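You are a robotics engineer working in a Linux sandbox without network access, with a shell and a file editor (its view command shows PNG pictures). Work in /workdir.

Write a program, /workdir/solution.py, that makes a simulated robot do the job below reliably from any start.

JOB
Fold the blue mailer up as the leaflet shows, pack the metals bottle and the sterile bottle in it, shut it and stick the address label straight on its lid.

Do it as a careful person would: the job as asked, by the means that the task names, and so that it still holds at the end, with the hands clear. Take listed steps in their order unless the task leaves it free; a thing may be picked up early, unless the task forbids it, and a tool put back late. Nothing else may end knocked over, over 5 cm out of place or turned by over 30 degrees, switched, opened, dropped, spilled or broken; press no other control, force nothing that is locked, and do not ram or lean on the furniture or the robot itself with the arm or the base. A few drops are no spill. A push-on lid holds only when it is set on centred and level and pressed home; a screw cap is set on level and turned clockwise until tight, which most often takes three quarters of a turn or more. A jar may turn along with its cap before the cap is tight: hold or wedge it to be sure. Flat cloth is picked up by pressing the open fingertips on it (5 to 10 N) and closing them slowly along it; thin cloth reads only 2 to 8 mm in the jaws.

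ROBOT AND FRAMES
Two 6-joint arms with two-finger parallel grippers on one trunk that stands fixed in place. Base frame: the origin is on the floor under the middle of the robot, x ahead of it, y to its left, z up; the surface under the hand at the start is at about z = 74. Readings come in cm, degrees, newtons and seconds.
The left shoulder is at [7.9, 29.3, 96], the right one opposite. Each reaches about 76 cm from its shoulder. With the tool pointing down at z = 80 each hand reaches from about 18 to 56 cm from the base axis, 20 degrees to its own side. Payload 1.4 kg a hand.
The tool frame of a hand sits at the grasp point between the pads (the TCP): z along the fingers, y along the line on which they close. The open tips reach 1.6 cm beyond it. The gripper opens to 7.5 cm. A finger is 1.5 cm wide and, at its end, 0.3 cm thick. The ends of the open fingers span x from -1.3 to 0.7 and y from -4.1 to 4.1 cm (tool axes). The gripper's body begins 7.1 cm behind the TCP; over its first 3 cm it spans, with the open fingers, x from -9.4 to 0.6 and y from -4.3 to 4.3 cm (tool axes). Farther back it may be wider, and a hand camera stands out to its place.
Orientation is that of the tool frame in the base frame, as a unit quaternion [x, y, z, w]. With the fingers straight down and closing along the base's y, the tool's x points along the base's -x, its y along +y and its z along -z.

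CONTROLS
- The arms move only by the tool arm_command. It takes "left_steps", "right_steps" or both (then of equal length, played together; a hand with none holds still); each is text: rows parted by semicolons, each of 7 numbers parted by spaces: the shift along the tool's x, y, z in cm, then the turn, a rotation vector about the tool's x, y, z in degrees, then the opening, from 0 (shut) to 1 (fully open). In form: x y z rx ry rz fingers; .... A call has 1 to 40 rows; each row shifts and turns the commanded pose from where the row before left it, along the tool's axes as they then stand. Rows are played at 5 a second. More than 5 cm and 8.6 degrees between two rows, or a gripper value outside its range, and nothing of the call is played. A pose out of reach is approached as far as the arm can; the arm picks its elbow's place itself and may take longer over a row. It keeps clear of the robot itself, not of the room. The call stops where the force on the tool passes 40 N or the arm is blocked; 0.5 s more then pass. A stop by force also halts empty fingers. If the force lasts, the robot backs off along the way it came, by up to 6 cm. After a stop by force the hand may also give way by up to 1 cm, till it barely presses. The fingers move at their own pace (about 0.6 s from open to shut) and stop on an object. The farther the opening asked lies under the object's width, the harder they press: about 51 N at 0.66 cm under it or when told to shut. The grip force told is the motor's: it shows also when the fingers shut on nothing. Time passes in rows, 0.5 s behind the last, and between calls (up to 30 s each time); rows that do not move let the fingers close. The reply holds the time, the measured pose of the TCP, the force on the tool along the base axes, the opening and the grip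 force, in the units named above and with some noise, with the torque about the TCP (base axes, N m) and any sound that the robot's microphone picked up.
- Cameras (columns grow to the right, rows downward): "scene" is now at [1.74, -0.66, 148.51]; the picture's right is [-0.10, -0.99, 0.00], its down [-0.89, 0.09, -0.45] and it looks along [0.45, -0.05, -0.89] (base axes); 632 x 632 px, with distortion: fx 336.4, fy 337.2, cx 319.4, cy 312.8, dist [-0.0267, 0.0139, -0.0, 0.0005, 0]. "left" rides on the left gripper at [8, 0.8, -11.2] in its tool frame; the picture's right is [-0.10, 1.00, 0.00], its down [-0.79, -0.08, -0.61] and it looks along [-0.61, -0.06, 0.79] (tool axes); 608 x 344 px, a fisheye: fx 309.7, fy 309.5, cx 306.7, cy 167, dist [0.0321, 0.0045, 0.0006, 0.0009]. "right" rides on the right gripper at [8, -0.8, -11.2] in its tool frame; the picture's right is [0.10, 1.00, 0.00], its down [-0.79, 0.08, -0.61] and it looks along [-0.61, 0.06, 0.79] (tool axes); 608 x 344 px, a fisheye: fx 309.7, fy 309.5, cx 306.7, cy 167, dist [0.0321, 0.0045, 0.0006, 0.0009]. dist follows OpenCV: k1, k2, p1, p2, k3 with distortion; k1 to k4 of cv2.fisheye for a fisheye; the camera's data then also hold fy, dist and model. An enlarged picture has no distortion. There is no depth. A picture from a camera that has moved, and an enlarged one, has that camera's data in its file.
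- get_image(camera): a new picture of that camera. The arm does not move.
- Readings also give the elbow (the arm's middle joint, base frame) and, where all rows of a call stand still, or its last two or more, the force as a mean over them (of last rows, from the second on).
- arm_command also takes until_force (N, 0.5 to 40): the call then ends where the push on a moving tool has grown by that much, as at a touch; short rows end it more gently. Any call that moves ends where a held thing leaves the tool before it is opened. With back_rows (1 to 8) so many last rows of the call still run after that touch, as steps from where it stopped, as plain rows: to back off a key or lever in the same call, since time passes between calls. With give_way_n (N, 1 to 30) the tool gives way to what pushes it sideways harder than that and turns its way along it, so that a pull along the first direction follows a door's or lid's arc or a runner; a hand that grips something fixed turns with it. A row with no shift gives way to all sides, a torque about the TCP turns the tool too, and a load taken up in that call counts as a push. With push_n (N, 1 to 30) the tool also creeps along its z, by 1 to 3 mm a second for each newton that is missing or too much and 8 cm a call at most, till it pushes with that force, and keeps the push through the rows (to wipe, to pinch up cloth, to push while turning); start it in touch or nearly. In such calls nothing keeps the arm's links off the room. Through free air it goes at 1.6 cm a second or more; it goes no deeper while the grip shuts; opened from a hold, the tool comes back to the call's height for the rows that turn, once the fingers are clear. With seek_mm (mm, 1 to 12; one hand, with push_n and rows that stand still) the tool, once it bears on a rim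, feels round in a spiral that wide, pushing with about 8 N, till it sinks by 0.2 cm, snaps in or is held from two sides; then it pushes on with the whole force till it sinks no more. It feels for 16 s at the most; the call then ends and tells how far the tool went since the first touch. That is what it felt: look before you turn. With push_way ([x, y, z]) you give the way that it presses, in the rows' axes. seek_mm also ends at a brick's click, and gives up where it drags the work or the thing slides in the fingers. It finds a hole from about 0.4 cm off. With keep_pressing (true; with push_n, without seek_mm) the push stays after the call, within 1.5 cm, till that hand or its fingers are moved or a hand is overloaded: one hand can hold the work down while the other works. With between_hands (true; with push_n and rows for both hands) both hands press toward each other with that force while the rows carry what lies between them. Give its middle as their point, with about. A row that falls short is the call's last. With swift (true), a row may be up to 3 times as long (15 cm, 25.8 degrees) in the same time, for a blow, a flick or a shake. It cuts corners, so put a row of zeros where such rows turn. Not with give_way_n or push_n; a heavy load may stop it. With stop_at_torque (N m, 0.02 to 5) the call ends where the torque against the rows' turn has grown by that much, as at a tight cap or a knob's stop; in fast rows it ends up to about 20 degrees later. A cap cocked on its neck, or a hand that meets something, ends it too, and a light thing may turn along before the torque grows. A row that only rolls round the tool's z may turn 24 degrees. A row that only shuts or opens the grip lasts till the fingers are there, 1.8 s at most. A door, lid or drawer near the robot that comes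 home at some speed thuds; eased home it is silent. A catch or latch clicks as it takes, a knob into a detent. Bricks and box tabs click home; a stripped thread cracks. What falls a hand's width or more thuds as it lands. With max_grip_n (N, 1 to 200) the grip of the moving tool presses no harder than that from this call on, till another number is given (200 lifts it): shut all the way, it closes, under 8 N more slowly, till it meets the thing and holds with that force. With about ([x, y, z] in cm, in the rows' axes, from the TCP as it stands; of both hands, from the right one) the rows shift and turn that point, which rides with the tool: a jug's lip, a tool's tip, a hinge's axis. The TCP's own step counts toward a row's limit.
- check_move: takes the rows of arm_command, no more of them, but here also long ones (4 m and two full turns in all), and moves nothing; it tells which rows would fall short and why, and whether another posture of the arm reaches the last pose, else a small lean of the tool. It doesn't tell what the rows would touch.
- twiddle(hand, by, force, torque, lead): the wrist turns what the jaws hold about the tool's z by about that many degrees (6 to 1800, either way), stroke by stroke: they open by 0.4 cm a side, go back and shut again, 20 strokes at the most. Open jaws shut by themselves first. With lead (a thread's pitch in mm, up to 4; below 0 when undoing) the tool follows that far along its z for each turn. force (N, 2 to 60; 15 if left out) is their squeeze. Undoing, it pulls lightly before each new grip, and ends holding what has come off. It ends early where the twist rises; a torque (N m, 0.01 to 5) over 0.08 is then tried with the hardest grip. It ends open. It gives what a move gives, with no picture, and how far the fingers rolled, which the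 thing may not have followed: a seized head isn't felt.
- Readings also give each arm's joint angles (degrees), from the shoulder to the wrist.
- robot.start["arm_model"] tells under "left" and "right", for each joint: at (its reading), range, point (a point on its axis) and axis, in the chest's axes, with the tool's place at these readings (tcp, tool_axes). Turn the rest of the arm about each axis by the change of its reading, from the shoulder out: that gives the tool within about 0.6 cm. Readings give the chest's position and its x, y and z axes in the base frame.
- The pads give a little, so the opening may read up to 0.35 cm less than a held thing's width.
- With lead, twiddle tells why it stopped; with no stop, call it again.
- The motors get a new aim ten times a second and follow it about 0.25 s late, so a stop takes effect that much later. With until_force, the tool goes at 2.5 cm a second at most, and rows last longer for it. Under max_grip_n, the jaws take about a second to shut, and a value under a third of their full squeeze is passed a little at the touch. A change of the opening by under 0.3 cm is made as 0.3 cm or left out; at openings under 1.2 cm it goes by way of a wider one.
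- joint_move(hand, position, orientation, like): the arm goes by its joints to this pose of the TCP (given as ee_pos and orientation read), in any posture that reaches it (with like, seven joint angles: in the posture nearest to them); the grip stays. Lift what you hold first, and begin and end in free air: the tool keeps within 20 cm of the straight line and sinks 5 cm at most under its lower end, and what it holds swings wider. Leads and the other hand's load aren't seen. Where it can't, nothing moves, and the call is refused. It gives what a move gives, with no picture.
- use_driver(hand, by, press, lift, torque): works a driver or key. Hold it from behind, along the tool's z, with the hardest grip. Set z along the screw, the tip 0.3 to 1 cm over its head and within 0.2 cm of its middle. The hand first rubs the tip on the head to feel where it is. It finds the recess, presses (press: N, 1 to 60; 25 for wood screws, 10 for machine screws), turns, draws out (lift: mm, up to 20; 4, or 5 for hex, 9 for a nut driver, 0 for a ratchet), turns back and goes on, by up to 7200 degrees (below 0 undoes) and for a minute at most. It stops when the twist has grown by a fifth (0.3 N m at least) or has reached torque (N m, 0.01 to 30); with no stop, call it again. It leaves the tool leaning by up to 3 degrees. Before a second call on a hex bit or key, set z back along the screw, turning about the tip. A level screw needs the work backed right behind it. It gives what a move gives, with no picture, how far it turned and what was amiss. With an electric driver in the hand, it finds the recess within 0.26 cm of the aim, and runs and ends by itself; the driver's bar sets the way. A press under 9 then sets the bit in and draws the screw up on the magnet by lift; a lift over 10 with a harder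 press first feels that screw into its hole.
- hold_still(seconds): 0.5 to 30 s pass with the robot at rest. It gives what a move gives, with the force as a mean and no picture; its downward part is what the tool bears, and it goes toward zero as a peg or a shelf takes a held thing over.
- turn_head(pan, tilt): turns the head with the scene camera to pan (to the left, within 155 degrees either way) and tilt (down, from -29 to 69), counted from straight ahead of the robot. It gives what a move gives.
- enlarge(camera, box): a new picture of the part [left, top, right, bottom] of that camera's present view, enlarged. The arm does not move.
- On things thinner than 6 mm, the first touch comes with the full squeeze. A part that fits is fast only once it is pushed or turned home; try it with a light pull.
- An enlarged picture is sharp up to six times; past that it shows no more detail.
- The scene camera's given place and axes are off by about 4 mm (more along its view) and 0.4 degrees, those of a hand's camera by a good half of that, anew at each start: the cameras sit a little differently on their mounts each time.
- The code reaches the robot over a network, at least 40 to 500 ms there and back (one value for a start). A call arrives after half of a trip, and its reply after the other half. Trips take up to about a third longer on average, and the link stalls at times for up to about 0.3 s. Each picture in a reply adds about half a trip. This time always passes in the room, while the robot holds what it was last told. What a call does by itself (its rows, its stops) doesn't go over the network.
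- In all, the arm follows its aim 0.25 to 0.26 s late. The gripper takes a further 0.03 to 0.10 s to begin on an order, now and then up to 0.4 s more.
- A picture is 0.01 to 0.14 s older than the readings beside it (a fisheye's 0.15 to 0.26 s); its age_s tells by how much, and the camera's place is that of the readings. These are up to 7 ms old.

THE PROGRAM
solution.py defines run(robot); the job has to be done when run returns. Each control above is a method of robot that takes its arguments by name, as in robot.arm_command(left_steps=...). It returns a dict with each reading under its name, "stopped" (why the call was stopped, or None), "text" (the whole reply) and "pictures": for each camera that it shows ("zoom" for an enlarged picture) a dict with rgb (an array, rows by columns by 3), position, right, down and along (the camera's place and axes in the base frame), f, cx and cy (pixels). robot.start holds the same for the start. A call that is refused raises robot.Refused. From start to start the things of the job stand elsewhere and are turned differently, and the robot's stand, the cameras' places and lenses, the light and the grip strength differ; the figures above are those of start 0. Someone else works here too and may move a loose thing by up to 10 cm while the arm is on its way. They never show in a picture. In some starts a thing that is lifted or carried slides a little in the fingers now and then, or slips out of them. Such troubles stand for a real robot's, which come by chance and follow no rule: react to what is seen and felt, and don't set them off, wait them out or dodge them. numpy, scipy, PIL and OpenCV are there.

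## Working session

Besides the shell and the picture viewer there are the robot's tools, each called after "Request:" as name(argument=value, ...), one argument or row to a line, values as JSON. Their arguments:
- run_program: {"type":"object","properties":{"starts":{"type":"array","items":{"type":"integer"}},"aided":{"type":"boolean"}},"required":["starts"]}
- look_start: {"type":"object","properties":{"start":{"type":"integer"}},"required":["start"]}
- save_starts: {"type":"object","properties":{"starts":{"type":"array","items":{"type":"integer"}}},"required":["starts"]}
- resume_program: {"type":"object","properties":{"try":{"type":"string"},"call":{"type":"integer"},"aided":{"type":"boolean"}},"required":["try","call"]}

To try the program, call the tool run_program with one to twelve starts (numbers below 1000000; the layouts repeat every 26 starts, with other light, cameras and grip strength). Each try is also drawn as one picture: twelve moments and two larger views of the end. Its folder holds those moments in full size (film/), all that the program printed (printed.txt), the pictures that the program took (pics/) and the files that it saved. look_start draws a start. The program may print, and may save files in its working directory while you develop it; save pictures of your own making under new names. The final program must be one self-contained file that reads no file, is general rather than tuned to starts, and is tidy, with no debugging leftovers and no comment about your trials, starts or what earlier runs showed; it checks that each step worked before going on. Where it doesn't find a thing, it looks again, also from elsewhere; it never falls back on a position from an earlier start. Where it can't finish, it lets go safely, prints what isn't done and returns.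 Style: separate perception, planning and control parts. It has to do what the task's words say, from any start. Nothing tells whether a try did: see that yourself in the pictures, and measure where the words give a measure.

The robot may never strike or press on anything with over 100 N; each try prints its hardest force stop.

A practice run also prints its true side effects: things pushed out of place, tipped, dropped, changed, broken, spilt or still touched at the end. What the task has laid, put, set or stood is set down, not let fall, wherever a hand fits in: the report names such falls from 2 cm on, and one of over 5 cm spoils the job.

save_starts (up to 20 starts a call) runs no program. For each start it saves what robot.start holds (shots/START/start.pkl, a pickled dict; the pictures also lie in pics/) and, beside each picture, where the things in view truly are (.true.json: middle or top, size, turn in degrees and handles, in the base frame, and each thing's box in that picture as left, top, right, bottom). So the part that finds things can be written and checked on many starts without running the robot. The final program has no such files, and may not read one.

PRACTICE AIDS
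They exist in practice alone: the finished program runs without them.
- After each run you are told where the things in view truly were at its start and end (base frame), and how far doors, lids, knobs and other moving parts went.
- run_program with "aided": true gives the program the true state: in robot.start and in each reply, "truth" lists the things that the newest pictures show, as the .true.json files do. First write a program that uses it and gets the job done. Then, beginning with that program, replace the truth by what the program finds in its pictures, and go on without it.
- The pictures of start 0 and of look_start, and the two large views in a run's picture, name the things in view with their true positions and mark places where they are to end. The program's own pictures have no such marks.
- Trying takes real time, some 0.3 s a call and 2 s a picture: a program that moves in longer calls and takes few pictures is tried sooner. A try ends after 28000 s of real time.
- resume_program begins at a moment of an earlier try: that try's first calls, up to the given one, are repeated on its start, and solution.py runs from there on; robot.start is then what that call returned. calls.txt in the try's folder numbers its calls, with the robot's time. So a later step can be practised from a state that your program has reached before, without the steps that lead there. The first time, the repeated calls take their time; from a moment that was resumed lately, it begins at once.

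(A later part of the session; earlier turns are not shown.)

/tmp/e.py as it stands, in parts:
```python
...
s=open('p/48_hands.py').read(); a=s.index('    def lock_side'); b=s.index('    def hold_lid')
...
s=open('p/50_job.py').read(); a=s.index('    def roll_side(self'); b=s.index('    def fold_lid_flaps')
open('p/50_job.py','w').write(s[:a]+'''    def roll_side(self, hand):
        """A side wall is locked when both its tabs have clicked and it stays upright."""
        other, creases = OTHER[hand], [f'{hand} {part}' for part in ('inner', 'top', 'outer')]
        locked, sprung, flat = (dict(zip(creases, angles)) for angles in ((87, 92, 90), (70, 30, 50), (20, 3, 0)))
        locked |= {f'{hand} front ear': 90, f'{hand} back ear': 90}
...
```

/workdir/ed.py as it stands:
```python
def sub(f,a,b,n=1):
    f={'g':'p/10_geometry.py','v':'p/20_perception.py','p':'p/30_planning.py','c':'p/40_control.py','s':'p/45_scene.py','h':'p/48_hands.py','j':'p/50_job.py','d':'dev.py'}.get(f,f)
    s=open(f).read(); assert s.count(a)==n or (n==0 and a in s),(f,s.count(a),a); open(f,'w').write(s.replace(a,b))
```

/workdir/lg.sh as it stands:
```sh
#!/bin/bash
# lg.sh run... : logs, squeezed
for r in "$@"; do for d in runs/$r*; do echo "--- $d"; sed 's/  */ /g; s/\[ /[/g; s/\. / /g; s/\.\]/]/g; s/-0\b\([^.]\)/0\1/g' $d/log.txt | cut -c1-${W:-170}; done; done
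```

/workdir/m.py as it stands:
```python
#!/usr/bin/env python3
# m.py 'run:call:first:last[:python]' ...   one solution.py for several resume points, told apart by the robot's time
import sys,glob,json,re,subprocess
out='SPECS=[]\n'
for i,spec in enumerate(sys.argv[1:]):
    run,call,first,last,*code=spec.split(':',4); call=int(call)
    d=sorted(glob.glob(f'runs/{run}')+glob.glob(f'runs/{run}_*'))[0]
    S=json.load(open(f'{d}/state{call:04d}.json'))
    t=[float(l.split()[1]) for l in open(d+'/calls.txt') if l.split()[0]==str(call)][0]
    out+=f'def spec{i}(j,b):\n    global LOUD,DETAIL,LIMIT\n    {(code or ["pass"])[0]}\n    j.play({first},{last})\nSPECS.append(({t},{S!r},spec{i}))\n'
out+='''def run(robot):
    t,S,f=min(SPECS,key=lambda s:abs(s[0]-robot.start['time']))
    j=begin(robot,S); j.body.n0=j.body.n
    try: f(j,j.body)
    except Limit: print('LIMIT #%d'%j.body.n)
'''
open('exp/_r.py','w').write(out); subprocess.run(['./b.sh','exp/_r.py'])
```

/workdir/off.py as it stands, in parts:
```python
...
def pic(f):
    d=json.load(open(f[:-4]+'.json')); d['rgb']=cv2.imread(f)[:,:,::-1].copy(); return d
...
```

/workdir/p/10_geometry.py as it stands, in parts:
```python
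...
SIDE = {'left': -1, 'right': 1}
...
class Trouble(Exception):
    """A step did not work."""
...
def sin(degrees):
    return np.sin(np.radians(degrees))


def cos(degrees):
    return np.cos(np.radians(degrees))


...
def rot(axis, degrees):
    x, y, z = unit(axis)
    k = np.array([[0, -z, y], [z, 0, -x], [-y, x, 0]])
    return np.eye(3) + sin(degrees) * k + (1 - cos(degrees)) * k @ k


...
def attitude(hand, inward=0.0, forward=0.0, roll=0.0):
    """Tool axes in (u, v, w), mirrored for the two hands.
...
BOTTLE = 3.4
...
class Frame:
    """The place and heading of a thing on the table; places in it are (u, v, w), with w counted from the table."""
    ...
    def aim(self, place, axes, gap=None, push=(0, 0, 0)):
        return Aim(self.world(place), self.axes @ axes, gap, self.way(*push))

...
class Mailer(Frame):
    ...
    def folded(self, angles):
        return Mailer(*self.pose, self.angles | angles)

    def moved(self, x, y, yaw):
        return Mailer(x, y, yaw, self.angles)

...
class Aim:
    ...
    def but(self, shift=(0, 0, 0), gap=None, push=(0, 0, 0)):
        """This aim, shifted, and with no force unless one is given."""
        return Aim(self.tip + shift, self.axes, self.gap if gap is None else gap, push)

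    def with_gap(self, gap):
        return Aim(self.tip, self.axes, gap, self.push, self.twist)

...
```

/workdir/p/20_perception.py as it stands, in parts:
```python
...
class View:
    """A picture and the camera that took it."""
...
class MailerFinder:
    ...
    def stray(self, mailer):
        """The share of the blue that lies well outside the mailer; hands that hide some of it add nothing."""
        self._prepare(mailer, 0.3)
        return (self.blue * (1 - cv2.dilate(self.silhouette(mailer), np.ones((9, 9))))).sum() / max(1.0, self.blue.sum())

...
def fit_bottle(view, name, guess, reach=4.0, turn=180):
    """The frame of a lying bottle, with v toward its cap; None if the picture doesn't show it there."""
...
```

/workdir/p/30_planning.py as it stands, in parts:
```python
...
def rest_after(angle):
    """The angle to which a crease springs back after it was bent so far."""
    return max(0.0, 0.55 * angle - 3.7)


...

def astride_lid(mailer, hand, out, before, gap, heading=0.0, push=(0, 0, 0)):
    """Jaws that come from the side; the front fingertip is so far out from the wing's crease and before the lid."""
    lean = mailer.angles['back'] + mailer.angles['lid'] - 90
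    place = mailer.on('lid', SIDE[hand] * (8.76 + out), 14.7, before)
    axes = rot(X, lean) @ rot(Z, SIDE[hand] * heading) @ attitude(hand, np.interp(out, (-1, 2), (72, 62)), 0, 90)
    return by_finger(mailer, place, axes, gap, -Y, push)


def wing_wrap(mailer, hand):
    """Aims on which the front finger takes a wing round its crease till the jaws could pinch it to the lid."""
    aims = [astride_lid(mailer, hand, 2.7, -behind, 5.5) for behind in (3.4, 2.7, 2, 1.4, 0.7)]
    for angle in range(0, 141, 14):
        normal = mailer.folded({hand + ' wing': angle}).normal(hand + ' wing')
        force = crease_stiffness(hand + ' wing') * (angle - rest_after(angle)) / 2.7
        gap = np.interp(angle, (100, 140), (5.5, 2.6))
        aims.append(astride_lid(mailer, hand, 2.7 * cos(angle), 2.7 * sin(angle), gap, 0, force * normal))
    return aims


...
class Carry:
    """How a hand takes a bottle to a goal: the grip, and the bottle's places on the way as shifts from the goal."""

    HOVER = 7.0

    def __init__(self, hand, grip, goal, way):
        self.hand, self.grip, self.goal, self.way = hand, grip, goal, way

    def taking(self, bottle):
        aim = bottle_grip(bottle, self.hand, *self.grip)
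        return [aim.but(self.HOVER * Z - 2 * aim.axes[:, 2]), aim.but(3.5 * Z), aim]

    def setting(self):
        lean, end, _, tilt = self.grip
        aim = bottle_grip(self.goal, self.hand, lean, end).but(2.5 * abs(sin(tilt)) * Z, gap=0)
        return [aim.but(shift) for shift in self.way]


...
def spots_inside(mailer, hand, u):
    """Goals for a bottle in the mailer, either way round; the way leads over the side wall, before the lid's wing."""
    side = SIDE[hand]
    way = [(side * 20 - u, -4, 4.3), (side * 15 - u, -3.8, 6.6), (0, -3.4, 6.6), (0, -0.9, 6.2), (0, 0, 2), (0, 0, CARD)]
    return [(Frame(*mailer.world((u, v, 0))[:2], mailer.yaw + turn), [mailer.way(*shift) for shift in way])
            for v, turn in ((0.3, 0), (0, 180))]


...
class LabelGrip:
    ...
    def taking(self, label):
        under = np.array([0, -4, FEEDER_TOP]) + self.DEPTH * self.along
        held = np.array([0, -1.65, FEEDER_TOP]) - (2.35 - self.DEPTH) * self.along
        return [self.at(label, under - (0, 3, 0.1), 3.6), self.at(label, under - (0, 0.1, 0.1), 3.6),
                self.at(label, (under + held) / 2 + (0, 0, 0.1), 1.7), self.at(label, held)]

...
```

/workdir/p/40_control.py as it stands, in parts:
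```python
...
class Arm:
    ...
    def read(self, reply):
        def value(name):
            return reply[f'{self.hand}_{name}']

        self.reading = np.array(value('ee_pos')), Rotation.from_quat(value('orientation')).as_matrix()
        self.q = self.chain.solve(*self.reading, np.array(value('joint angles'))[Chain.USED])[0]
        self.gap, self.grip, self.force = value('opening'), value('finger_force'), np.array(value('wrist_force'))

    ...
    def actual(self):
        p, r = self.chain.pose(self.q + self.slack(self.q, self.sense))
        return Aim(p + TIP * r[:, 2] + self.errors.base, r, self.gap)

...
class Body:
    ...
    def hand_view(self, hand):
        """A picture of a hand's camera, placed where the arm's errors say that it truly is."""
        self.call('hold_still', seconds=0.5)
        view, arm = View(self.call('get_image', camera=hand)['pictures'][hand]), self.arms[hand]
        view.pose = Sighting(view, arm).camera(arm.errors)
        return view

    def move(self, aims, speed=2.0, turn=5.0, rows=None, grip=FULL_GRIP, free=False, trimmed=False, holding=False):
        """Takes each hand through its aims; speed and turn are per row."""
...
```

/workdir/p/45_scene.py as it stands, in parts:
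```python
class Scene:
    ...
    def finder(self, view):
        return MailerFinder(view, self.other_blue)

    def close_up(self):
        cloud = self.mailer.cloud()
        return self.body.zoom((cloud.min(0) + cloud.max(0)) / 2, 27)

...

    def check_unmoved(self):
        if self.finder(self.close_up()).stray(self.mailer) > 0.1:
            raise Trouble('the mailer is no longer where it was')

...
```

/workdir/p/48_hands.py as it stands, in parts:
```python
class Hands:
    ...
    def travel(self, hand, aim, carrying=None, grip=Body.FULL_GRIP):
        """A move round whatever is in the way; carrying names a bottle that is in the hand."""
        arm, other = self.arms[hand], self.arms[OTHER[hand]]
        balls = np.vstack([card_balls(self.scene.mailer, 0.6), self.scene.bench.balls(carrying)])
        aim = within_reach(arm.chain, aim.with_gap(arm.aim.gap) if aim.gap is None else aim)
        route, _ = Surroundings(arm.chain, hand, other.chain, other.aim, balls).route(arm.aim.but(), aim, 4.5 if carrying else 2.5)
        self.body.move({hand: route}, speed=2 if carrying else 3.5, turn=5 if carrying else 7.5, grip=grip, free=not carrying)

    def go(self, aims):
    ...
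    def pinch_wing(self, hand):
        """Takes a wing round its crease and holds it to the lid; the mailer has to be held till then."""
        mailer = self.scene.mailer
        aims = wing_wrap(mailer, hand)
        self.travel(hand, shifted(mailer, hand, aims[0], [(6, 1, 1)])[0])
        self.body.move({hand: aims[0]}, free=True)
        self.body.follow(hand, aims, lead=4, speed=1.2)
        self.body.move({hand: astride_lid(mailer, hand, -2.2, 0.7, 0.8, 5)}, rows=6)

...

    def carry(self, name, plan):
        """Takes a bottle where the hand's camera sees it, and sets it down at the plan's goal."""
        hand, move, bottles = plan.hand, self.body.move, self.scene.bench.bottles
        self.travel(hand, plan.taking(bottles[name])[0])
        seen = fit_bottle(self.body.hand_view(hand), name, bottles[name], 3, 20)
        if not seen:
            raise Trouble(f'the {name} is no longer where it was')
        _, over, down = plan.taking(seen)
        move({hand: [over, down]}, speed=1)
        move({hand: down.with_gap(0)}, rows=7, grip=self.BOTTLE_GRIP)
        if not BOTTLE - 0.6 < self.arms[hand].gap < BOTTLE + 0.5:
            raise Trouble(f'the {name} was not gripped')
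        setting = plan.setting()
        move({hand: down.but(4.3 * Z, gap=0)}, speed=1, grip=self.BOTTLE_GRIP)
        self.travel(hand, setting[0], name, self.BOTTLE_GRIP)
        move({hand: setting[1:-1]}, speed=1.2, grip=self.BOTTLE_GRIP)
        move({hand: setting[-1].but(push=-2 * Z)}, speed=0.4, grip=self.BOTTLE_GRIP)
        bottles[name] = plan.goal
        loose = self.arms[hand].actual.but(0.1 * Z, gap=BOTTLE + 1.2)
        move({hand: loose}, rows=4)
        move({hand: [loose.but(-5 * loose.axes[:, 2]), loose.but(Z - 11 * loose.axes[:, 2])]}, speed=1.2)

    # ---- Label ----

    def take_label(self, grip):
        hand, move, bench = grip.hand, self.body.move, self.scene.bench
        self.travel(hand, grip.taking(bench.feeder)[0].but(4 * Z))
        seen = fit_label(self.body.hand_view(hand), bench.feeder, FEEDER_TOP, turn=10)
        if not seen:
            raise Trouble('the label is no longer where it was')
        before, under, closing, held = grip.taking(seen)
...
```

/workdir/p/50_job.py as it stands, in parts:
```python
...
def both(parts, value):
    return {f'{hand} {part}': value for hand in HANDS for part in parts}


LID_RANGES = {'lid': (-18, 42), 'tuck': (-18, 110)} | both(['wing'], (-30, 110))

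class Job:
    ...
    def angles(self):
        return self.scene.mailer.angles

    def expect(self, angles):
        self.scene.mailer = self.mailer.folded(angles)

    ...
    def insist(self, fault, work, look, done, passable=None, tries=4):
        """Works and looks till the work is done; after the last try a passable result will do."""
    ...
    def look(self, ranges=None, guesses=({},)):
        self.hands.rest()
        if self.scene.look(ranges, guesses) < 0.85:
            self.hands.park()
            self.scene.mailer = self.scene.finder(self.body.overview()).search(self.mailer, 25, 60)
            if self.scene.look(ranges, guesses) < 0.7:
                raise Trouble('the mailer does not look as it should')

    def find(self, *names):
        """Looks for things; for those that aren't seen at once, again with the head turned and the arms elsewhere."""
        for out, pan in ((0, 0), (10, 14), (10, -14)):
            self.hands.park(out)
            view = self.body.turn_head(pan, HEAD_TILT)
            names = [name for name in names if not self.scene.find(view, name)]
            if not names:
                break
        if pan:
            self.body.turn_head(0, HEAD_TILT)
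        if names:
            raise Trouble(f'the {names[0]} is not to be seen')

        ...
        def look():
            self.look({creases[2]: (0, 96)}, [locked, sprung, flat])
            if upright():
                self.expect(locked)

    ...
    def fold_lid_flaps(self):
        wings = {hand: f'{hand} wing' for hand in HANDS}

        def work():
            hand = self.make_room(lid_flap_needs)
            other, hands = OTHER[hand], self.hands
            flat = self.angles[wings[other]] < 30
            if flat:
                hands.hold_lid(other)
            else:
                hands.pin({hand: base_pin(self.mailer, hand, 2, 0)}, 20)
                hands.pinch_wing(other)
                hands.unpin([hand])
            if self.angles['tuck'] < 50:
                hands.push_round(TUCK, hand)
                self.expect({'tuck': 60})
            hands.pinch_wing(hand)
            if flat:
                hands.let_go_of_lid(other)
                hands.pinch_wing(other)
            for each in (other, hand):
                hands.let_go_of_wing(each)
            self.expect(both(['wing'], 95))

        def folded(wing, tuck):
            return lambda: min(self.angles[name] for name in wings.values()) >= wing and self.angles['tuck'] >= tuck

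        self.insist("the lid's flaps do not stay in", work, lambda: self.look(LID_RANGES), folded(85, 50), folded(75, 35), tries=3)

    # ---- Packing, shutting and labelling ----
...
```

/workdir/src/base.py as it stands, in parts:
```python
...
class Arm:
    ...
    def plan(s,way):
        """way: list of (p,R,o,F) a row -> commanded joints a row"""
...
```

```bash
cd /workdir && cat > e1.py <<'EOF'
exec(open('ed.py').read())
sub('h','''self.body.move({hand: astride_lid(mailer, hand, -2.2, 0.7, 0.8, 5)}, rows=6)''','''self.body.move({hand: astride_lid(mailer, hand, -2.2, 0.2, 0)}, rows=7)''')
sub('p','''2.7 * cos(angle), 2.7 * sin(angle), gap, 0, force * normal))''','''2.7 * cos(angle), 3 * sin(angle), gap, force * normal))''')
sub('p','''def astride_lid(mailer, hand, out, before, gap, heading=0.0, push=(0, 0, 0)):''','''def astride_lid(mailer, hand, out, before, gap, push=(0, 0, 0)):''')
sub('p','''rot(X, lean) @ rot(Z, SIDE[hand] * heading) @ attitude(hand, np.interp(out''','''rot(X, lean) @ attitude(hand, np.interp(out''')
sub('j','''        self.insist("the lid's flaps do not stay in", work, lambda: self.look(LID_RANGES), folded(85, 50), folded(75, 35), tries=3)
''','''        self.insist("the lid's flaps do not stay in", work, self.look_at_lid, folded(85), folded(75), tries=3)

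    def look_at_lid(self):
        """The tuck flap stands out against the table only while it is hardly folded."""
        self.look(LID_RANGES)
        if self.angles['tuck'] > 25:
            self.expect({'tuck': TUCK_REST})
''')
sub('j','''        def folded(wing, tuck):
            return lambda: min(self.angles[name] for name in wings.values()) >= wing and self.angles['tuck'] >= tuck
''','''        def folded(wing):
            return lambda: min(self.angles[name] for name in wings.values()) >= wing and self.angles['tuck'] >= 50
''')
sub('j',"self.expect({'tuck': 60})","self.expect({'tuck': TUCK_REST})")
sub('j',"self.expect(both(['wing'], 95))","self.expect(both(['wing'], 103))")
sub('j',"LID_RANGES = {","TUCK_REST = 64\nLID_RANGES = {")
EOF
python3 e1.py; ./m.py "103_start4:704:6:9:DETAIL=('pinch_wing','shut'); j.on=('wing','lid','tuck')" "086_start7:344:4:9:DETAIL=('lock_side','raise_side'); j.on=('outer','top','inner')"
```

```text
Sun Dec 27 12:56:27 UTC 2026
```

Request:
resume_program(
  try="103_start4",
  call=704,
  aided=true,
)

```text
start 4: the program ran to its end; ended at 1855 s after 166 calls; force stops 0; side effects: none; picture: runs/105_start4/film.png
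truly, at the start (base frame, cm): blue mailer middle [49.1, -1.5, 74.1], turned -63.0 degrees; metals bottle middle [40.4, 31.6, 75.7], turned -50.0 degrees; blue mailer inside top [49.5, -1.3, 74.2], turned -63.0 degrees; sterile bottle middle [60.6, 31.9, 75.7], turned -68.0 degrees; address label middle [36.5, -35.7, 81.5], turned -75.0 degrees; blue mailer left front ear middle [37.0, 5.4, 74.1], turned to -0.0 degrees (shut 90.0, open 0.0); blue mailer left inner wall middle [41.1, 14.1, 74.1], turned to 0.0 degrees (shut 90.0, open 0.0); blue mailer left wall top middle [42.3, 11.7, 74.1], turned to -0.0 degrees (shut 90.0, open 0.0); blue mailer left outer wall middle [43.6, 9.3, 74.1], turned to 0.0 degrees (shut 90.0, open 0.0); blue mailer left back ear middle [50.6, 12.4, 74.1], turned to 0.0 degrees (shut 90.0, open 0.0); blue mailer front wall middle [42.2, -5.0, 74.1], turned to 0.0 degrees (shut 90.0, open 0.0); blue mailer right front ear middle [47.6, -15.3, 74.1], turned to -0.0 degrees (shut 90.0, open 0.0); blue mailer back wall middle [56.1, 2.1, 74.1], turned to 0.0 degrees (shut 90.0, open 0.0); blue mailer left lid wing middle [58.2, 15.1, 74.1], turned to 0.0 degrees (shut 90.0, open 0.0); label feeder middle [40.6, -34.6, 77.7], turned -75.0 degrees; blue mailer right outer wall middle [54.6, -12.2, 74.1], turned to -0.0 degrees (shut 90.0, open 0.0)
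truly, at the end (base frame, cm): blue mailer middle [51.5, -4.7, 74.1], turned -94.0 degrees; metals bottle middle [51.8, 4.4, 80.9], turned -82.0 degrees; blue mailer inside top [51.9, -4.7, 74.2], turned -94.0 degrees; sterile bottle middle [51.8, -7.9, 75.9], turned -93.0 degrees; address label middle [36.5, -35.7, 81.5], turned -75.0 degrees; label feeder middle [40.6, -34.6, 77.7], turned -75.0 degrees; blue mailer right wall top middle [50.9, -14.1, 79.1], turned to 95.0 degrees (shut 90.0, open 0.0); blue mailer right lid wing middle [54.5, -13.6, 84.5], turned to 91.8 degrees (shut 90.0, open 0.0); blue mailer right outer wall middle [50.9, -14.3, 76.6], turned to 89.5 degrees (shut 90.0, open 0.0); blue mailer right inner wall middle [50.9, -13.8, 76.6], turned to 84.2 degrees (shut 90.0, open 0.0)
truly, parts that move: blue mailer left front ear turns from 90 (shut) to 0 (open) degrees: -0 at the start, -0 to -0 on the way, -0 at the end; blue mailer left inner wall turns from 90 (shut) to 0 (open) degrees: 0 at the start, 0 to 92.2 on the way, 92.2 at the end; blue mailer left wall top turns from 90 (shut) to 0 (open) degrees: -0 at the start, -0 to 88 on the way, 87.8 at the end; blue mailer left outer wall turns from 90 (shut) to 0 (open) degrees: 0 at the start, 0 to 90.5 on the way, 89.5 at the end; blue mailer left back ear turns from 90 (shut) to 0 (open) degrees: 0 at the start, 0 to 0 on the way, 0 at the end; blue mailer front wall turns from 90 (shut) to 0 (open) degrees: 0 at the start, 0 to 89.7 on the way, 89.7 at the end; blue mailer right front ear turns from 90 (shut) to 0 (open) degrees: -0 at the start, -0 to 89.5 on the way, 89.5 at the end; blue mailer back wall turns from 90 (shut) to 0 (open) degrees: 0 at the start, 0 to 90.7 on the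 way, 90.1 at the end
GAVE UP 7 packing the bottles #870 the metals bottle is not in the mailer
```

```bash
cd /workdir; W=200 ./lg.sh 105 | tail -100
```

```text
--- runs/105_start4
== 6 folding the wings and the tuck flap
 slide#708-716 3/3 -> [42 6 -89]
 look#718 (41.8 6.5 -88)d[0.1 0.1]0 ov0.96 LFE=0(90) LBE=0(90) LT=87(100) RBE=0(90)
 push_round#722-731 left tuck 0.0
 732 L[-17.5 12.7 10.4]5.5/0 F[0 -2 1] R[6.4 5.2 9.2]0.1/51 F[0 0 4] | [-0.2 -0.1] 1 LW=15 lid=2 tuck=60
 733 L[-11.5 11.7 9.6]5.5/0 F[-2 6 -1] R[6.4 5.2 9.2]0.1/51 F[1 1 4] | [-0.2 -0.1] 1 LW=15 lid=2 tuck=60
 734 L[-11.6 9.1 9.4]5.5/0 F[-2 5 -1] R[6.4 5.2 9.2]0.1/51 F[1 0 4] | [-0.2 -0.1] 1 LW=15 lid=2 tuck=60
 735 L[-11 6.4 9.4]5.5/0 F[-3 5 -2] R[6.4 5.2 9.2]0.1/51 F[1 0 3] | [-0.1 -0.2] 1 LW=48 tuck=60
 736 L[-7.6 4.9 10.1]5.5/0 F[-2 -1 1] R[6.4 5.2 9.2]0.1/51 F[0 0 4] | [-0.2 -0.1] 1 LW=121 tuck=60
 737 L[-6.9 5.3 9.5]2.6/1 F[-2 3 -2] R[6.4 5.2 9.3]0.1/51 F[1 0 3] | [-0.2 -0.1] 0 LW=157 tuck=60
 738 L[-6.5 5.2 9.7]0.5/51 F[0 -6 2] R[6.4 5.3 9.2]0.1/51 F[1 1 3] | [-0.1 0 ] 0 LW=172 tuck=60
 741 L[-6.4 5.3 9.7]0.4/51 F[0 -4 2] R[17.5 12.8 11.8]5.4/0 F[-1 -3 -1] | [0.1 0.3] 3 LW=172 tuck=60
 742 L[-6.4 5.3 9.7]0.4/51 F[1 -3 1] R[11.5 11.7 9.6]5.4/0 F[1 7 -1] | [0.2 0.3] 3 LW=172 tuck=60
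 743 L[-6.4 5.3 9.7]0.4/51 F[0 -4 1] R[11.6 9.4 9.8]5.4/0 F[1 6 -1] | [0.2 0.3] 3 LW=172 RW=9 tuck=60
 744 L[-6.4 5.1 9.7]0.4/52 F[-1 -5 3] R[11.1 7.2 9.8]5.4/0 F[1 8 0] | [0.1 0 ] 2 LW=172 RW=37 tuck=60
 745 L[-6.4 5.1 9.7]0.4/51 F[0 -3 1] R[8.8 4.1 9.4]5.4/0 F[0 5 -2] | [0.2 0 ] 2 LW=172 RW=35 tuck=60
 746 L[-6.4 5.1 9.7]0.4/51 F[0 -3 1] R[6.9 6.3 10 ]2.7/0 F[2 -4 1] | [0.3 0.1] 3 LW=172 RW=20 tuck=60
 747 L[-6.4 5.1 9.7]0.4/51 F[0 -3 1] R[6.6 6.2 10 ]2.7/1 F[1 -4 1] | [0.3 0.1] 3 LW=172 RW=22 tuck=60
 748 L[-6.4 5.2 9.7]0.4/51 F[-1 -3 1] R[6.5 5.6 10 ]0.2/18 F[2 -2 2] | [0.1 0.2] 2 LW=172 RW=7 tuck=60
 look#755 (43.3 5.5 -89)d[0 0.1]-1 ov0.93 lid=0?(5) tuck=60 LFE=0(90) LBE=0(90) LT=87(99) LW=104(108) RBE=0(90) RW=22
 760 L[-17.4 12.6 10.4]5.5/0 F[3 -7 0] R[6.5 5.4 9.4]0.1/50 F[1 -4 1] | [-0.1 0.3] 1 LW=104 lid=2 RW=4 tuck=60
 761 L[-11.4 11.6 9.7]5.5/0 F[-1 6 -1] R[6.5 5.4 9.4]0.1/51 F[2 -4 1] | [-0.1 0.3] 1 LW=104 lid=2 RW=4 tuck=60
 762 L[-11.5 9 9.5]5.5/0 F[-1 6 -1] R[6.5 5.4 9.4]0.1/51 F[1 -4 1] | [-0.1 0.3] 1 LW=104 lid=2 RW=4 tuck=60
 763 L[-10.5 5.6 9.4]5.5/0 F[-2 6 -1] R[6.5 5.4 9.4]0.1/51 F[1 -4 1] | [-0.1 0.3] 1 LW=104 lid=2 RW=4 tuck=60
 764 L[-7.3 5.4 10.1]4.7/0 F[-1 1 2] R[6.5 5.5 9.4]0.1/51 F[1 -4 1] | [-0.2 0.3] 1 LW=130 lid=2 RW=4 tuck=60
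 765 L[-6.9 5.6 9.8]2.6/0 F[-2 4 -2] R[6.4 5.5 9.4]0.1/51 F[0 -3 2] | [-0.2 0.4] 1 LW=155 lid=2 RW=3 tuck=60
 766 L[-6.4 5.4 9.9]0.5/34 F[0 -3 2] R[6.4 5.5 9.4]0.1/51 F[1 -2 2] | [-0.1 0.4] 1 LW=172 lid=2 RW=4 tuck=60
 769 L[-6.4 5.3 9.9]0.5/32 F[0 -4 2] R[17.4 12.9 11.9]5.7/0 F[-2 -4 -1] | [0.1 0.5] 3 LW=172 lid=2 RW=16 tuck=60
 770 L[-6.4 5.3 9.9]0.5/33 F[2 -4 2] R[11.5 11.6 9.5]5.7/0 F[0 7 -2] | [0.1 0.5] 3 LW=172 lid=2 RW=16 tuck=60
 771 L[-6.3 5.3 9.9]0.5/33 F[0 -3 2] R[11.4 9 9.6]5.7/0 F[0 7 -1] | [0.1 0.5] 3 LW=172 lid=2 RW=16 tuck=60
 772 L[-6.3 5.2 10 ]0.5/33 F[0 -4 2] R[10.8 6 9.4]5.7/0 F[0 6 -1] | [0.1 0.3] 3 LW=172 RW=61 tuck=60
 773 L[-6.3 5.2 10 ]0.5/33 F[1 -4 1] R[7.6 5 10.1]5.7/0 F[2 1 2] | [0.1 0.3] 3 LW=172 RW=43 tuck=60
 774 L[-6.3 5.2 9.9]0.5/32 F[1 -3 2] R[6.8 5.9 9.7]2.6/0 F[2 -2 1] | [0.3 0.5] 4 LW=172 RW=29 tuck=60
 775 L[-6.3 5.2 10 ]0.5/33 F[0 -3 3] R[6.4 5.6 10.1]0.2/23 F[2 -3 4] | [0.1 0.4] 2 LW=172 lid=2 RW=6 tuck=60
 look#782 (45.2 4.2 -85)d[0 0]0 ov0.92 lid=1?(7) tuck=60(69) LFE=0(90) LBE=0(90) LT=87(99) LW=104 RBE=0(90) RW=24
 787 L[-17.5 12.5 10.7]5.5/0 F[1 -7 1] R[6.7 5.5 9.4]0.2/6 F[0 -4 2] | [-0.1 0.5] 0 LW=103 lid=3 RW=4 tuck=59
 788 L[-11.6 11.7 9.6]5.5/0 F[-2 7 -1] R[6.7 5.5 9.4]0.2/6 F[0 -3 2] | [-0.1 0.5] 0 LW=103 lid=3 RW=4 tuck=59
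 789 L[-11.4 8.9 9.7]5.5/0 F[-1 5 -3] R[6.7 5.5 9.4]0.2/7 F[1 -4 2] | [-0.1 0.6] 0 LW=103 lid=3 RW=4 tuck=59
 790 L[-10.5 5.6 9.4]5.5/0 F[-1 5 -1] R[6.7 5.6 9.4]0.2/6 F[1 -4 1] | [-0.1 0.6] 0 LW=103 lid=3 RW=4 tuck=59
 791 L[-7.3 5.4 10 ]4.7/0 F[-2 0 2] R[6.7 5.6 9.3]0.2/7 F[1 -3 1] | [-0.1 0.6] 0 LW=127 lid=3 RW=4 tuck=59
 792 L[-7 5.6 9.6]2.6/0 F[-1 4 -2] R[6.8 5.6 9.4]0.2/6 F[1 -3 1] | [-0.1 0.8] -1 LW=148 lid=3 RW=3 tuck=59
 793 L[-6.9 5.7 9.6]2.6/0 F[-2 3 -3] R[6.8 5.7 9.4]0.2/6 F[0 -3 1] | [-0.1 0.9] -1 LW=150 lid=3 RW=3 tuck=59
 794 L[-6.4 5.4 9.8]0.4/34 F[-1 -5 1] R[6.8 5.8 9.4]0.2/7 F[0 -3 2] | [0.2 0.7] 1 LW=172 lid=3 RW=6 tuck=59
 797 L[-6.4 5.4 9.9]0.4/34 F[0 -3 2] R[17.5 12.9 10.8]5.4/0 F[0 -1 1] | [0.4 0.8] 3 LW=172 lid=3 RW=18 tuck=59
 798 L[-6.4 5.4 9.9]0.4/34 F[-1 -4 1] R[11.4 11.7 9.8]5.4/0 F[0 -4 0] | [0.4 0.8] 3 LW=172 lid=3 RW=18 tuck=59
 799 L[-6.3 5.4 9.9]0.4/34 F[0 -3 1] R[11.3 8.8 9.6]5.4/0 F[0 7 -1] | [0.4 0.8] 3 LW=172 lid=3 RW=20 tuck=59
 800 L[-6.3 5.2 9.9]0.4/34 F[0 -4 2] R[10.8 5.9 9.3]5.4/0 F[1 6 -1] | [0.5 0.5] 2 LW=172 lid=2 RW=66 tuck=59
 801 L[-6.3 5.2 9.9]0.4/34 F[0 -3 2] R[7.8 5.2 10.2]5.4/0 F[1 0 2] | [0.5 0.5] 2 LW=172 lid=2 RW=114 tuck=59
 802 L[-6.3 5.2 9.9]0.4/34 F[-1 -3 2] R[6.8 5.7 9.6]2.6/0 F[1 5 -2] | [0.5 0.6] 3 LW=172 lid=2 RW=151 tuck=59
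 803 L[-6.3 5.3 9.9]0.4/34 F[-1 -2 1] R[6.7 5.5 9.7]0.5/14 F[1 -4 2] | [0.4 0.5] 1 LW=172 lid=3 RW=172 tuck=59
 look#810 (47.1 3.1 -83)d[0 0.1]0 ov0.92 tuck=59 LFE=0(90) LBE=0(90) LT=87(99) LW=104 RBE=0(90) RW=92(99)
 done #810 t0 cpu15
== 7 packing the bottles
 find#815 metals [33 53 -42] d [-1.3 0.1] 18
 find#816 sterile [45 52 -95] d [0.2 0.1] -6
 carry#816-827 sterile left (34, 0, 0, 0) -> [48 0 -83]
 find#831 metals [32 53 -46] d [-1.5 0.2] 14
 find#832 sterile [48 0 -83] d [0.2 0.1] -1
 look#833 (47.1 3.1 -83)d[0 0.1]0 ov0.92 LFE=0(90) LBE=0(90) LT=87(99)
 carry#833-844 metals left (34, 0, 0, 0) -> [47 6 -83]
 find#848 metals [56 5 -82] d [4.3 0.4] 0
 find#849 sterile [52 -8 -93] d [0.2 0.1] 0
 look#850 (51.5 -4.7 -94)d[0 0]+0 ov0.87 LFE=0(91) LBE=0(90)
 !set_aside#850-850: the metals bottle is out of reach
 find#853 metals [56 5 -82] d [4.3 0.4] 0
 find#854 sterile [52 -8 -94] d [0.2 0.1] -1
 look#855 (51.5 -4.6 -94)d[0 0.1]+0 ov0.87 LFE=0(91) LBE=0(90)
 !set_aside#855-855: the metals bottle is out of reach
 find#858 metals [56 5 -82] d [4.3 0.4] 0
 find#859 sterile [52 -8 -94] d [0.2 0.1] -1
 look#860 (51.5 -4.7 -94)d[0 0]+0 ov0.87 LFE=0(91) LBE=0(90)
 !set_aside#860-860: the metals bottle is out of reach
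 find#863 metals [56 5 -82] d [4.3 0.4] 0
 find#864 sterile [52 -8 -94] d [0.2 0.1] -1
 look#865 (51.5 -4.7 -94)d[0 0]+0 ov0.87 LFE=0(91) LBE=0(90)
 !set_aside#865-865: the metals bottle is out of reach
 find#868 metals [56 5 -82] d [4.3 0.4] 0
 find#869 sterile [52 -8 -94] d [0.2 0.1] -1
 look#870 (51.5 -5.1 -94)d[0 -0.4]+0 ov0.86 LFE=0(91) LBE=0(90)
GAVE UP the metals bottle is not in the mailer
```

```bash
cd /workdir && ls runs/105_start4/pics | tail -32; ls runs/105_start4/film; sed -n '833,846p' runs/105_start4/calls.txt
```

```text
925_scene.json
925_scene.png
926_zoom.json
926_zoom.png
927_zoom.json
927_zoom.png
928_zoom.json
928_zoom.png
930_scene.json
930_scene.png
931_zoom.json
931_zoom.png
932_zoom.json
932_zoom.png
933_zoom.json
933_zoom.png
935_scene.json
935_scene.png
936_zoom.json
936_zoom.png
937_zoom.json
937_zoom.png
938_zoom.json
938_zoom.png
940_scene.json
940_scene.png
941_zoom.json
941_zoom.png
942_zoom.json
942_zoom.png
943_zoom.json
943_zoom.png
00_1486s.png
01_1490s.png
02_1570s.png
03_1655s.png
04_1742s.png
05_1752s.png
06_1836s.png
07_1840s.png
08_1845s.png
09_1849s.png
10_1853s.png
11_1855s.png
833 1795.5 s enlarge
834 1800.4 s arm_command
835 1801.7 s hold_still
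836 1802.0 s get_image
837 1805.3 s arm_command
838 1809.5 s arm_command
839 1811.7 s arm_command
840 1816.7 s arm_command
841 1822.7 s arm_command
842 1824.5 s arm_command
843 1826.8 s arm_command
844 1830.6 s arm_command
845 1834.8 s arm_command
846 1836.0 s turn_head
```

View /workdir/runs/105_start4/film.png

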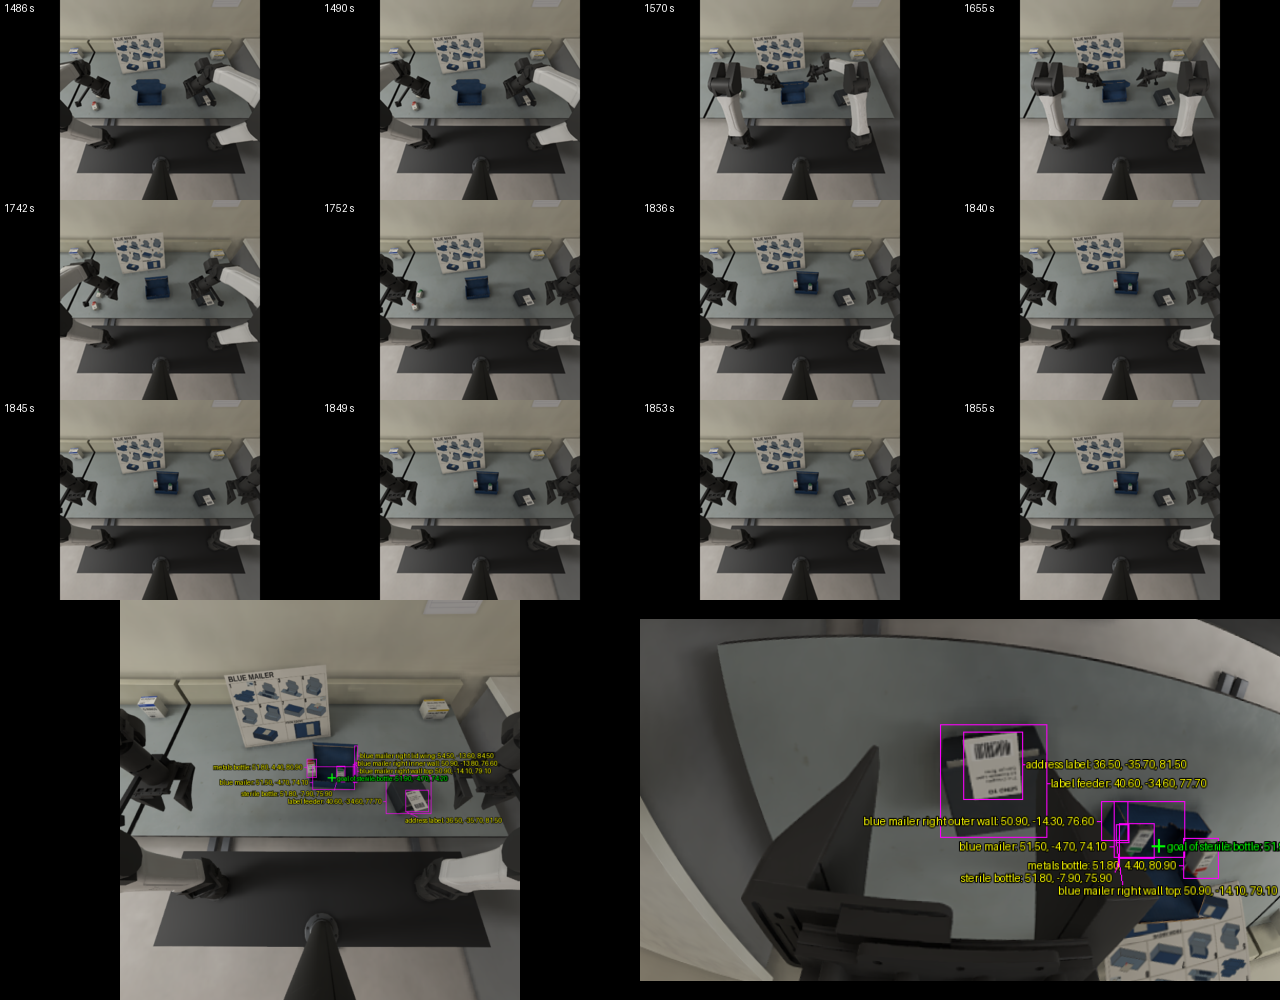

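```bash
cd /workdir && ls runs/105_start4/pics | grep -n left | tail -4; grep -n "^def \|^class " p/20_perception.py; sed -n '/^CAP_CHANNEL/,/^def spot_labels/p' p/20_perception.py
```

```text
27:892_left.json
28:892_left.png
37:909_left.json
38:909_left.png
7:class View:
58:class Rim:
135:def robust(misfits, scale=1.0):
140:class MailerFinder:
257:class Sighting:
301:def fit_arm(blank, sightings):
316:def fit_head(view, blank):
330:def table_edge(view):
342:def table_colour(view):
349:def find_leaflet(view):
364:def outline_marks(image, weight, half_width, ends, height, margins):
377:def fit_marks(view, marks, guess, reach, turn):
399:def tint(picture, channel):
408:def spot_bottles(view, name):
418:def fit_bottle(view, name, guess, reach=4.0, turn=180):
430:def spot_labels(view, edge):
455:def fit_label(view, guess, height, slope=0.0, reach=2.0, turn=20):
CAP_CHANNEL = {'metals bottle': 0, 'sterile bottle': 1}


def spot_bottles(view, name):
    """Roughly where a bottle may be, likeliest first: patches that have the colour of its cap."""
    picture, points = view.from_above((14, -60), (66, 120), 0.3, TABLE + 2.5)
    strength = cv2.GaussianBlur(tint(picture, CAP_CHANNEL[name]), (0, 0), 3)
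    while strength.max() > 0.2:
        point = points.reshape(-1, 3)[strength.argmax()]
        yield Frame(*point[:2], 0)
        strength[np.linalg.norm(points - point, axis=2) < 6] = 0


def fit_bottle(view, name, guess, reach=4.0, turn=180):
    """The frame of a lying bottle, with v toward its cap; None if the picture doesn't show it there."""
    colour, bright = tint(view.smooth, CAP_CHANNEL[name]), np.log(view.brightness + 8)
    marks = [(colour, 1.0, grid((-.8, 0, .8), (2.5, 2.9, 3.3), [2.8])),
             (colour, 0.6, grid((-1.1, -.4, .4, 1.1), (.6, 1.1), [BOTTLE])),
             (colour, -1.5, grid((-1.3, 0, 1.3), (-3, -2, -1, 0), [BOTTLE])),
             (colour, -0.5, grid((-1.9, 1.9), (.5, 1.2, 2.9), [BOTTLE])),
             *outline_marks(bright, 1.5, 1.6, (-3.45, 1.55), BOTTLE, (0.2, 0.45))]
    frame, worth = fit_marks(view, marks, guess, reach, turn)
    return frame if worth > 0.9 else None


def spot_labels(view, edge):
```

```bash
cd /workdir && cat > t40.py <<'EOF'
exec(open('off.py').read())
ims=[]
for f,n in (('892','sterile bottle'),('909','metals bottle')):
    d=pic(f'runs/105_start4/pics/{f}_left.png'); ims.append((255*(d['rgb'][:,:,::-1]/255.)**.7).astype(np.uint8)); print(np.round(d['position'],1))
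    v=View(d)
    for g in ([Frame(45,52,-95)] if n[0]=='s' else [Frame(32.4,52.7,-46),Frame(34,52.5,-60)]):
        r=fit_bottle(v,n,g,3,20); print(n,r and r.pose); r=fit_bottle(v,n,g,5,180); print(n,r and r.pose)
z=sorted(glob.glob('runs/105_start4/pics/90[3-8]_zoom.png')); print(z)
ims.append(cv2.resize(cv2.imread(z[0]),(344,344)))
cv2.imwrite('v/s.png',np.hstack(ims))
EOF
python3 t40.py
```

```text
[31.2 53.7 90.9]
sterile bottle [ 45.3  52.2 -83.7]
sterile bottle [ 44.3  53.8 -11.9]
[21.7 42.6 89.9]
metals bottle [ 32.4  52.4 -56.3]
metals bottle [  28.5   54.3 -136. ]
metals bottle [ 32.4  52.4 -56.1]
metals bottle [  29.1   53.4 -140.5]
['runs/105_start4/pics/904_zoom.png', 'runs/105_start4/pics/905_zoom.png', 'runs/105_start4/pics/906_zoom.png']
```

View /workdir/v/s.png

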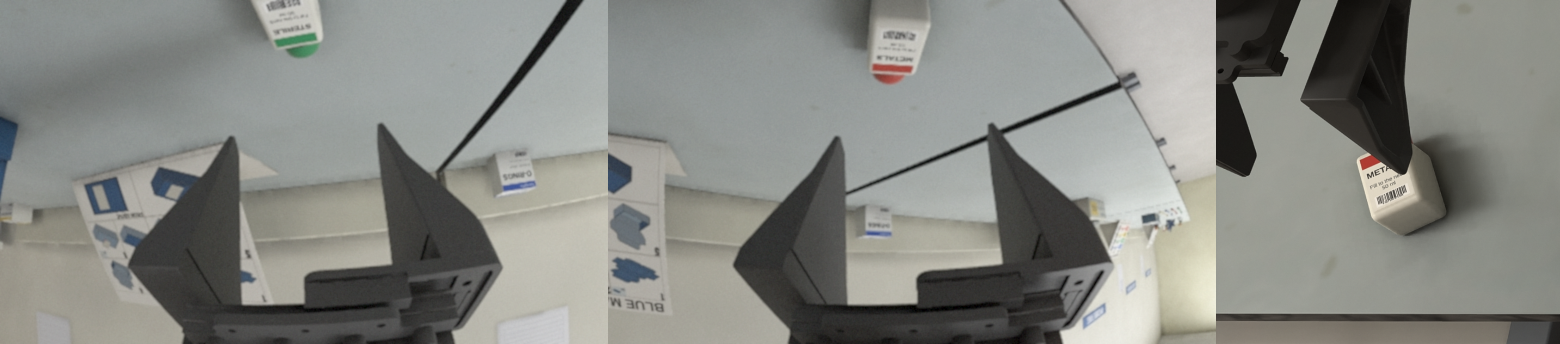

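```bash
cd /workdir && cat > e1.py <<'EOF'
exec(open('ed.py').read())
sub('p','''    aims = [astride_lid(mailer, hand, 2.7, -behind, 5.5) for behind in (3.4, 2.7, 2, 1.4, 0.7)]''','''    aims = [astride_lid(mailer, hand, 2.4, -behind, 5.5) for behind in (3.4, 2.7, 2, 1.4, 0.7)]''')
sub('p','''(angle - rest_after(angle)) / 2.7''','''(angle - rest_after(angle)) / 2.4''')
sub('p','''2.7 * cos(angle), 3 * sin(angle), gap''','''2.4 * cos(angle), 2.4 * sin(angle), gap''')
sub('p','''    HOVER = 7.0

''','')
sub('p','''[aim.but(self.HOVER * Z - 2 * aim.axes[:, 2]), aim.but(3.5 * Z), aim]''','''[aim.but(-9 * aim.axes[:, 2]), aim.but(2 * Z - 2.5 * aim.axes[:, 2]), aim]''')
sub('p','''[(side * 20 - u, -4, 4.3), (side * 15 - u, -3.8, 6.6), (0, -3.4, 6.6), (0, -0.9, 6.2)''','''[(side * 20 - u, -5, 4.3), (side * 15 - u, -5, 6.6), (0, -4.6, 6.6), (0, -0.9, 6.2)''')
sub('j',"for out, pan in ((0, 0), (10, 14), (10, -14)):","for out, pan in ((8, 0), (0, 14), (10, -14)):")
sub('s','''    def check_unmoved(self):
        if self.finder(self.close_up()).stray(self.mailer) > 0.1:
''','''    def has_moved(self):
        return self.finder(self.close_up()).stray(self.mailer) > 0.1

    def check_unmoved(self):
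        if self.has_moved():
''')
sub('h',"grip=grip, free=not carrying)","grip=grip,\n                       free=not carrying, holding=bool(carrying))")
old=open('p/48_hands.py').read()
a=old.index('    def carry(self, name, plan):'); b=old.index('    # ---- Label ----')
new='''    def carry(self, name, plan):
        """Takes a bottle where the hand's camera sees it and sets it down at the plan's goal; back, if the mailer has moved."""
        hand, bottles = plan.hand, self.scene.bench.bottles
        move = functools.partial(self.body.move, grip=self.BOTTLE_GRIP, holding=True)
        self.travel(hand, plan.taking(bottles[name])[0])
        seen = fit_bottle(self.body.hand_view(hand), name, bottles[name], 3, 20)
        if not seen:
            raise Trouble(f'the {name} is no longer where it was')
        _, over, down = plan.taking(seen)
        move({hand: [over, down]}, speed=1)
        move({hand: down.with_gap(0)}, rows=7)
        if not BOTTLE - 0.6 < self.arms[hand].gap < BOTTLE + 0.5:
            raise Trouble(f'the {name} was not gripped')
        back = [down.but(height * Z, gap=0) for height in (4.3, 0.8, 0)]
        setting, bottles[name] = plan.setting(), plan.goal
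        move({hand: back[0]}, speed=1)
        self.travel(hand, setting[0], name, self.BOTTLE_GRIP)
        if self.scene.has_moved():
            setting, bottles[name] = back, seen
            self.travel(hand, setting[0], name, self.BOTTLE_GRIP)
        move({hand: setting[1:-1]}, speed=1.2)
        move({hand: setting[-1].but(push=-2 * Z)}, speed=0.4)
        loose = self.arms[hand].actual.but(0.1 * Z, gap=BOTTLE + 1.2)
        self.body.move({hand: loose}, rows=4)
        self.body.move({hand: [loose.but(-5 * loose.axes[:, 2]), loose.but(Z - 11 * loose.axes[:, 2])]}, speed=1.2)

'''
open('p/48_hands.py','w').write(old[:a]+new+old[b:])
EOF
python3 e1.py; ./m.py "103_start4:704:6:9:DETAIL=('carry','shut'); j.on=('wing','lid','tuck')" "086_start7:344:4:9:DETAIL=('lock_side','raise_side'); j.on=('outer','top','inner')"
```

```text
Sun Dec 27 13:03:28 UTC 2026
```

Request:
resume_program(
  try="103_start4",
  call=704,
  aided=true,
)

```text
start 4: the program ran to its end; ended at 1801 s after 134 calls; force stops 0; side effects: none; picture: runs/106_start4/film.png
truly, at the start (base frame, cm): blue mailer middle [49.1, -1.5, 74.1], turned -63.0 degrees; metals bottle middle [40.4, 31.6, 75.7], turned -50.0 degrees; blue mailer inside top [49.5, -1.3, 74.2], turned -63.0 degrees; sterile bottle middle [60.6, 31.9, 75.7], turned -68.0 degrees; address label middle [36.5, -35.7, 81.5], turned -75.0 degrees; blue mailer left front ear middle [37.0, 5.4, 74.1], turned to -0.0 degrees (shut 90.0, open 0.0); blue mailer left inner wall middle [41.1, 14.1, 74.1], turned to 0.0 degrees (shut 90.0, open 0.0); blue mailer left wall top middle [42.3, 11.7, 74.1], turned to -0.0 degrees (shut 90.0, open 0.0); blue mailer left outer wall middle [43.6, 9.3,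 74.1], turned to 0.0 degrees (shut 90.0, open 0.0); blue mailer left back ear middle [50.6, 12.4, 74.1], turned to 0.0 degrees (shut 90.0, open 0.0); blue mailer front wall middle [42.2, -5.0, 74.1], turned to 0.0 degrees (shut 90.0, open 0.0); blue mailer right front ear middle [47.6, -15.3, 74.1], turned to -0.0 degrees (shut 90.0, open 0.0); blue mailer back wall middle [56.1, 2.1, 74.1], turned to 0.0 degrees (shut 90.0, open 0.0); blue mailer left lid wing middle [58.2, 15.1, 74.1], turned to 0.0 degrees (shut 90.0, open 0.0); label feeder middle [40.6, -34.6, 77.7], turned -75.0 degrees; blue mailer right outer wall middle [54.6, -12.2, 74.1], turned to -0.0 degrees (shut 90.0, open 0.0)
truly, at the end (base frame, cm): blue mailer middle [42.9, 6.1, 74.1], turned -96.0 degrees; metals bottle middle [43.8, 8.6, 75.9], turned -91.0 degrees; blue mailer inside top [43.3, 6.1, 74.2], turned -96.0 degrees; sterile bottle middle [44.0, 2.9, 75.9], turned -94.0 degrees; address label middle [36.5, -35.7, 81.5], turned -75.0 degrees; blue mailer right lid wing middle [45.4, -2.9, 84.5], turned to 93.0 degrees (shut 90.0, open 0.0); label feeder middle [40.6, -34.6, 77.7], turned -75.0 degrees; blue mailer right wall top middle [41.9, -3.2, 79.1], turned to 95.3 degrees (shut 90.0, open 0.0); blue mailer right front ear middle [38.9, -2.9, 76.5], turned to 89.5 degrees (shut 90.0, open 0.0); blue mailer left wall top middle [43.8, 15.4, 79.1], turned to 87.2 degrees (shut 90.0, open 0.0); blue mailer right outer wall middle [41.9, -3.4, 76.6], turned to 89.5 degrees (shut 90.0, open 0.0); blue mailer left lid wing middle [47.2, 14.0, 84.5], turned to 103.4 degrees (shut 90.0, open 0.0); blue mailer right inner wall middle [41.9, -2.9, 76.6], turned to 83.9 degrees (shut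 90.0, open 0.0); blue mailer left outer wall middle [43.8, 15.7, 76.6], turned to 89.5 degrees (shut 90.0, open 0.0); blue mailer left inner wall middle [43.8, 15.2, 76.7], turned to 92.0 degrees (shut 90.0, open 0.0); blue mailer tuck flap middle [46.4, 5.7, 90.7], turned to 55.6 degrees (shut 90.0, open 0.0)
truly, parts that move: blue mailer left front ear turns from 90 (shut) to 0 (open) degrees: -0 at the start, -0 to -0 on the way, -0 at the end; blue mailer left inner wall turns from 90 (shut) to 0 (open) degrees: 0 at the start, 0 to 92 on the way, 92 at the end; blue mailer left wall top turns from 90 (shut) to 0 (open) degrees: -0 at the start, -0 to 87.4 on the way, 87.2 at the end; blue mailer left outer wall turns from 90 (shut) to 0 (open) degrees: 0 at the start, 0 to 89.5 on the way, 89.5 at the end; blue mailer left back ear turns from 90 (shut) to 0 (open) degrees: 0 at the start, 0 to 0 on the way, 0 at the end; blue mailer front wall turns from 90 (shut) to 0 (open) degrees: 0 at the start, 0 to 89.6 on the way, 89.6 at the end; blue mailer right front ear turns from 90 (shut) to 0 (open) degrees: -0 at the start, -0 to 89.5 on the way, 89.5 at the end; blue mailer back wall turns from 90 (shut) to 0 (open) degrees: 0 at the start, 0 to 90.4 on the way, 90.3 at the end
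GAVE UP 8 shutting the lid #838 the lid does not stay shut
```

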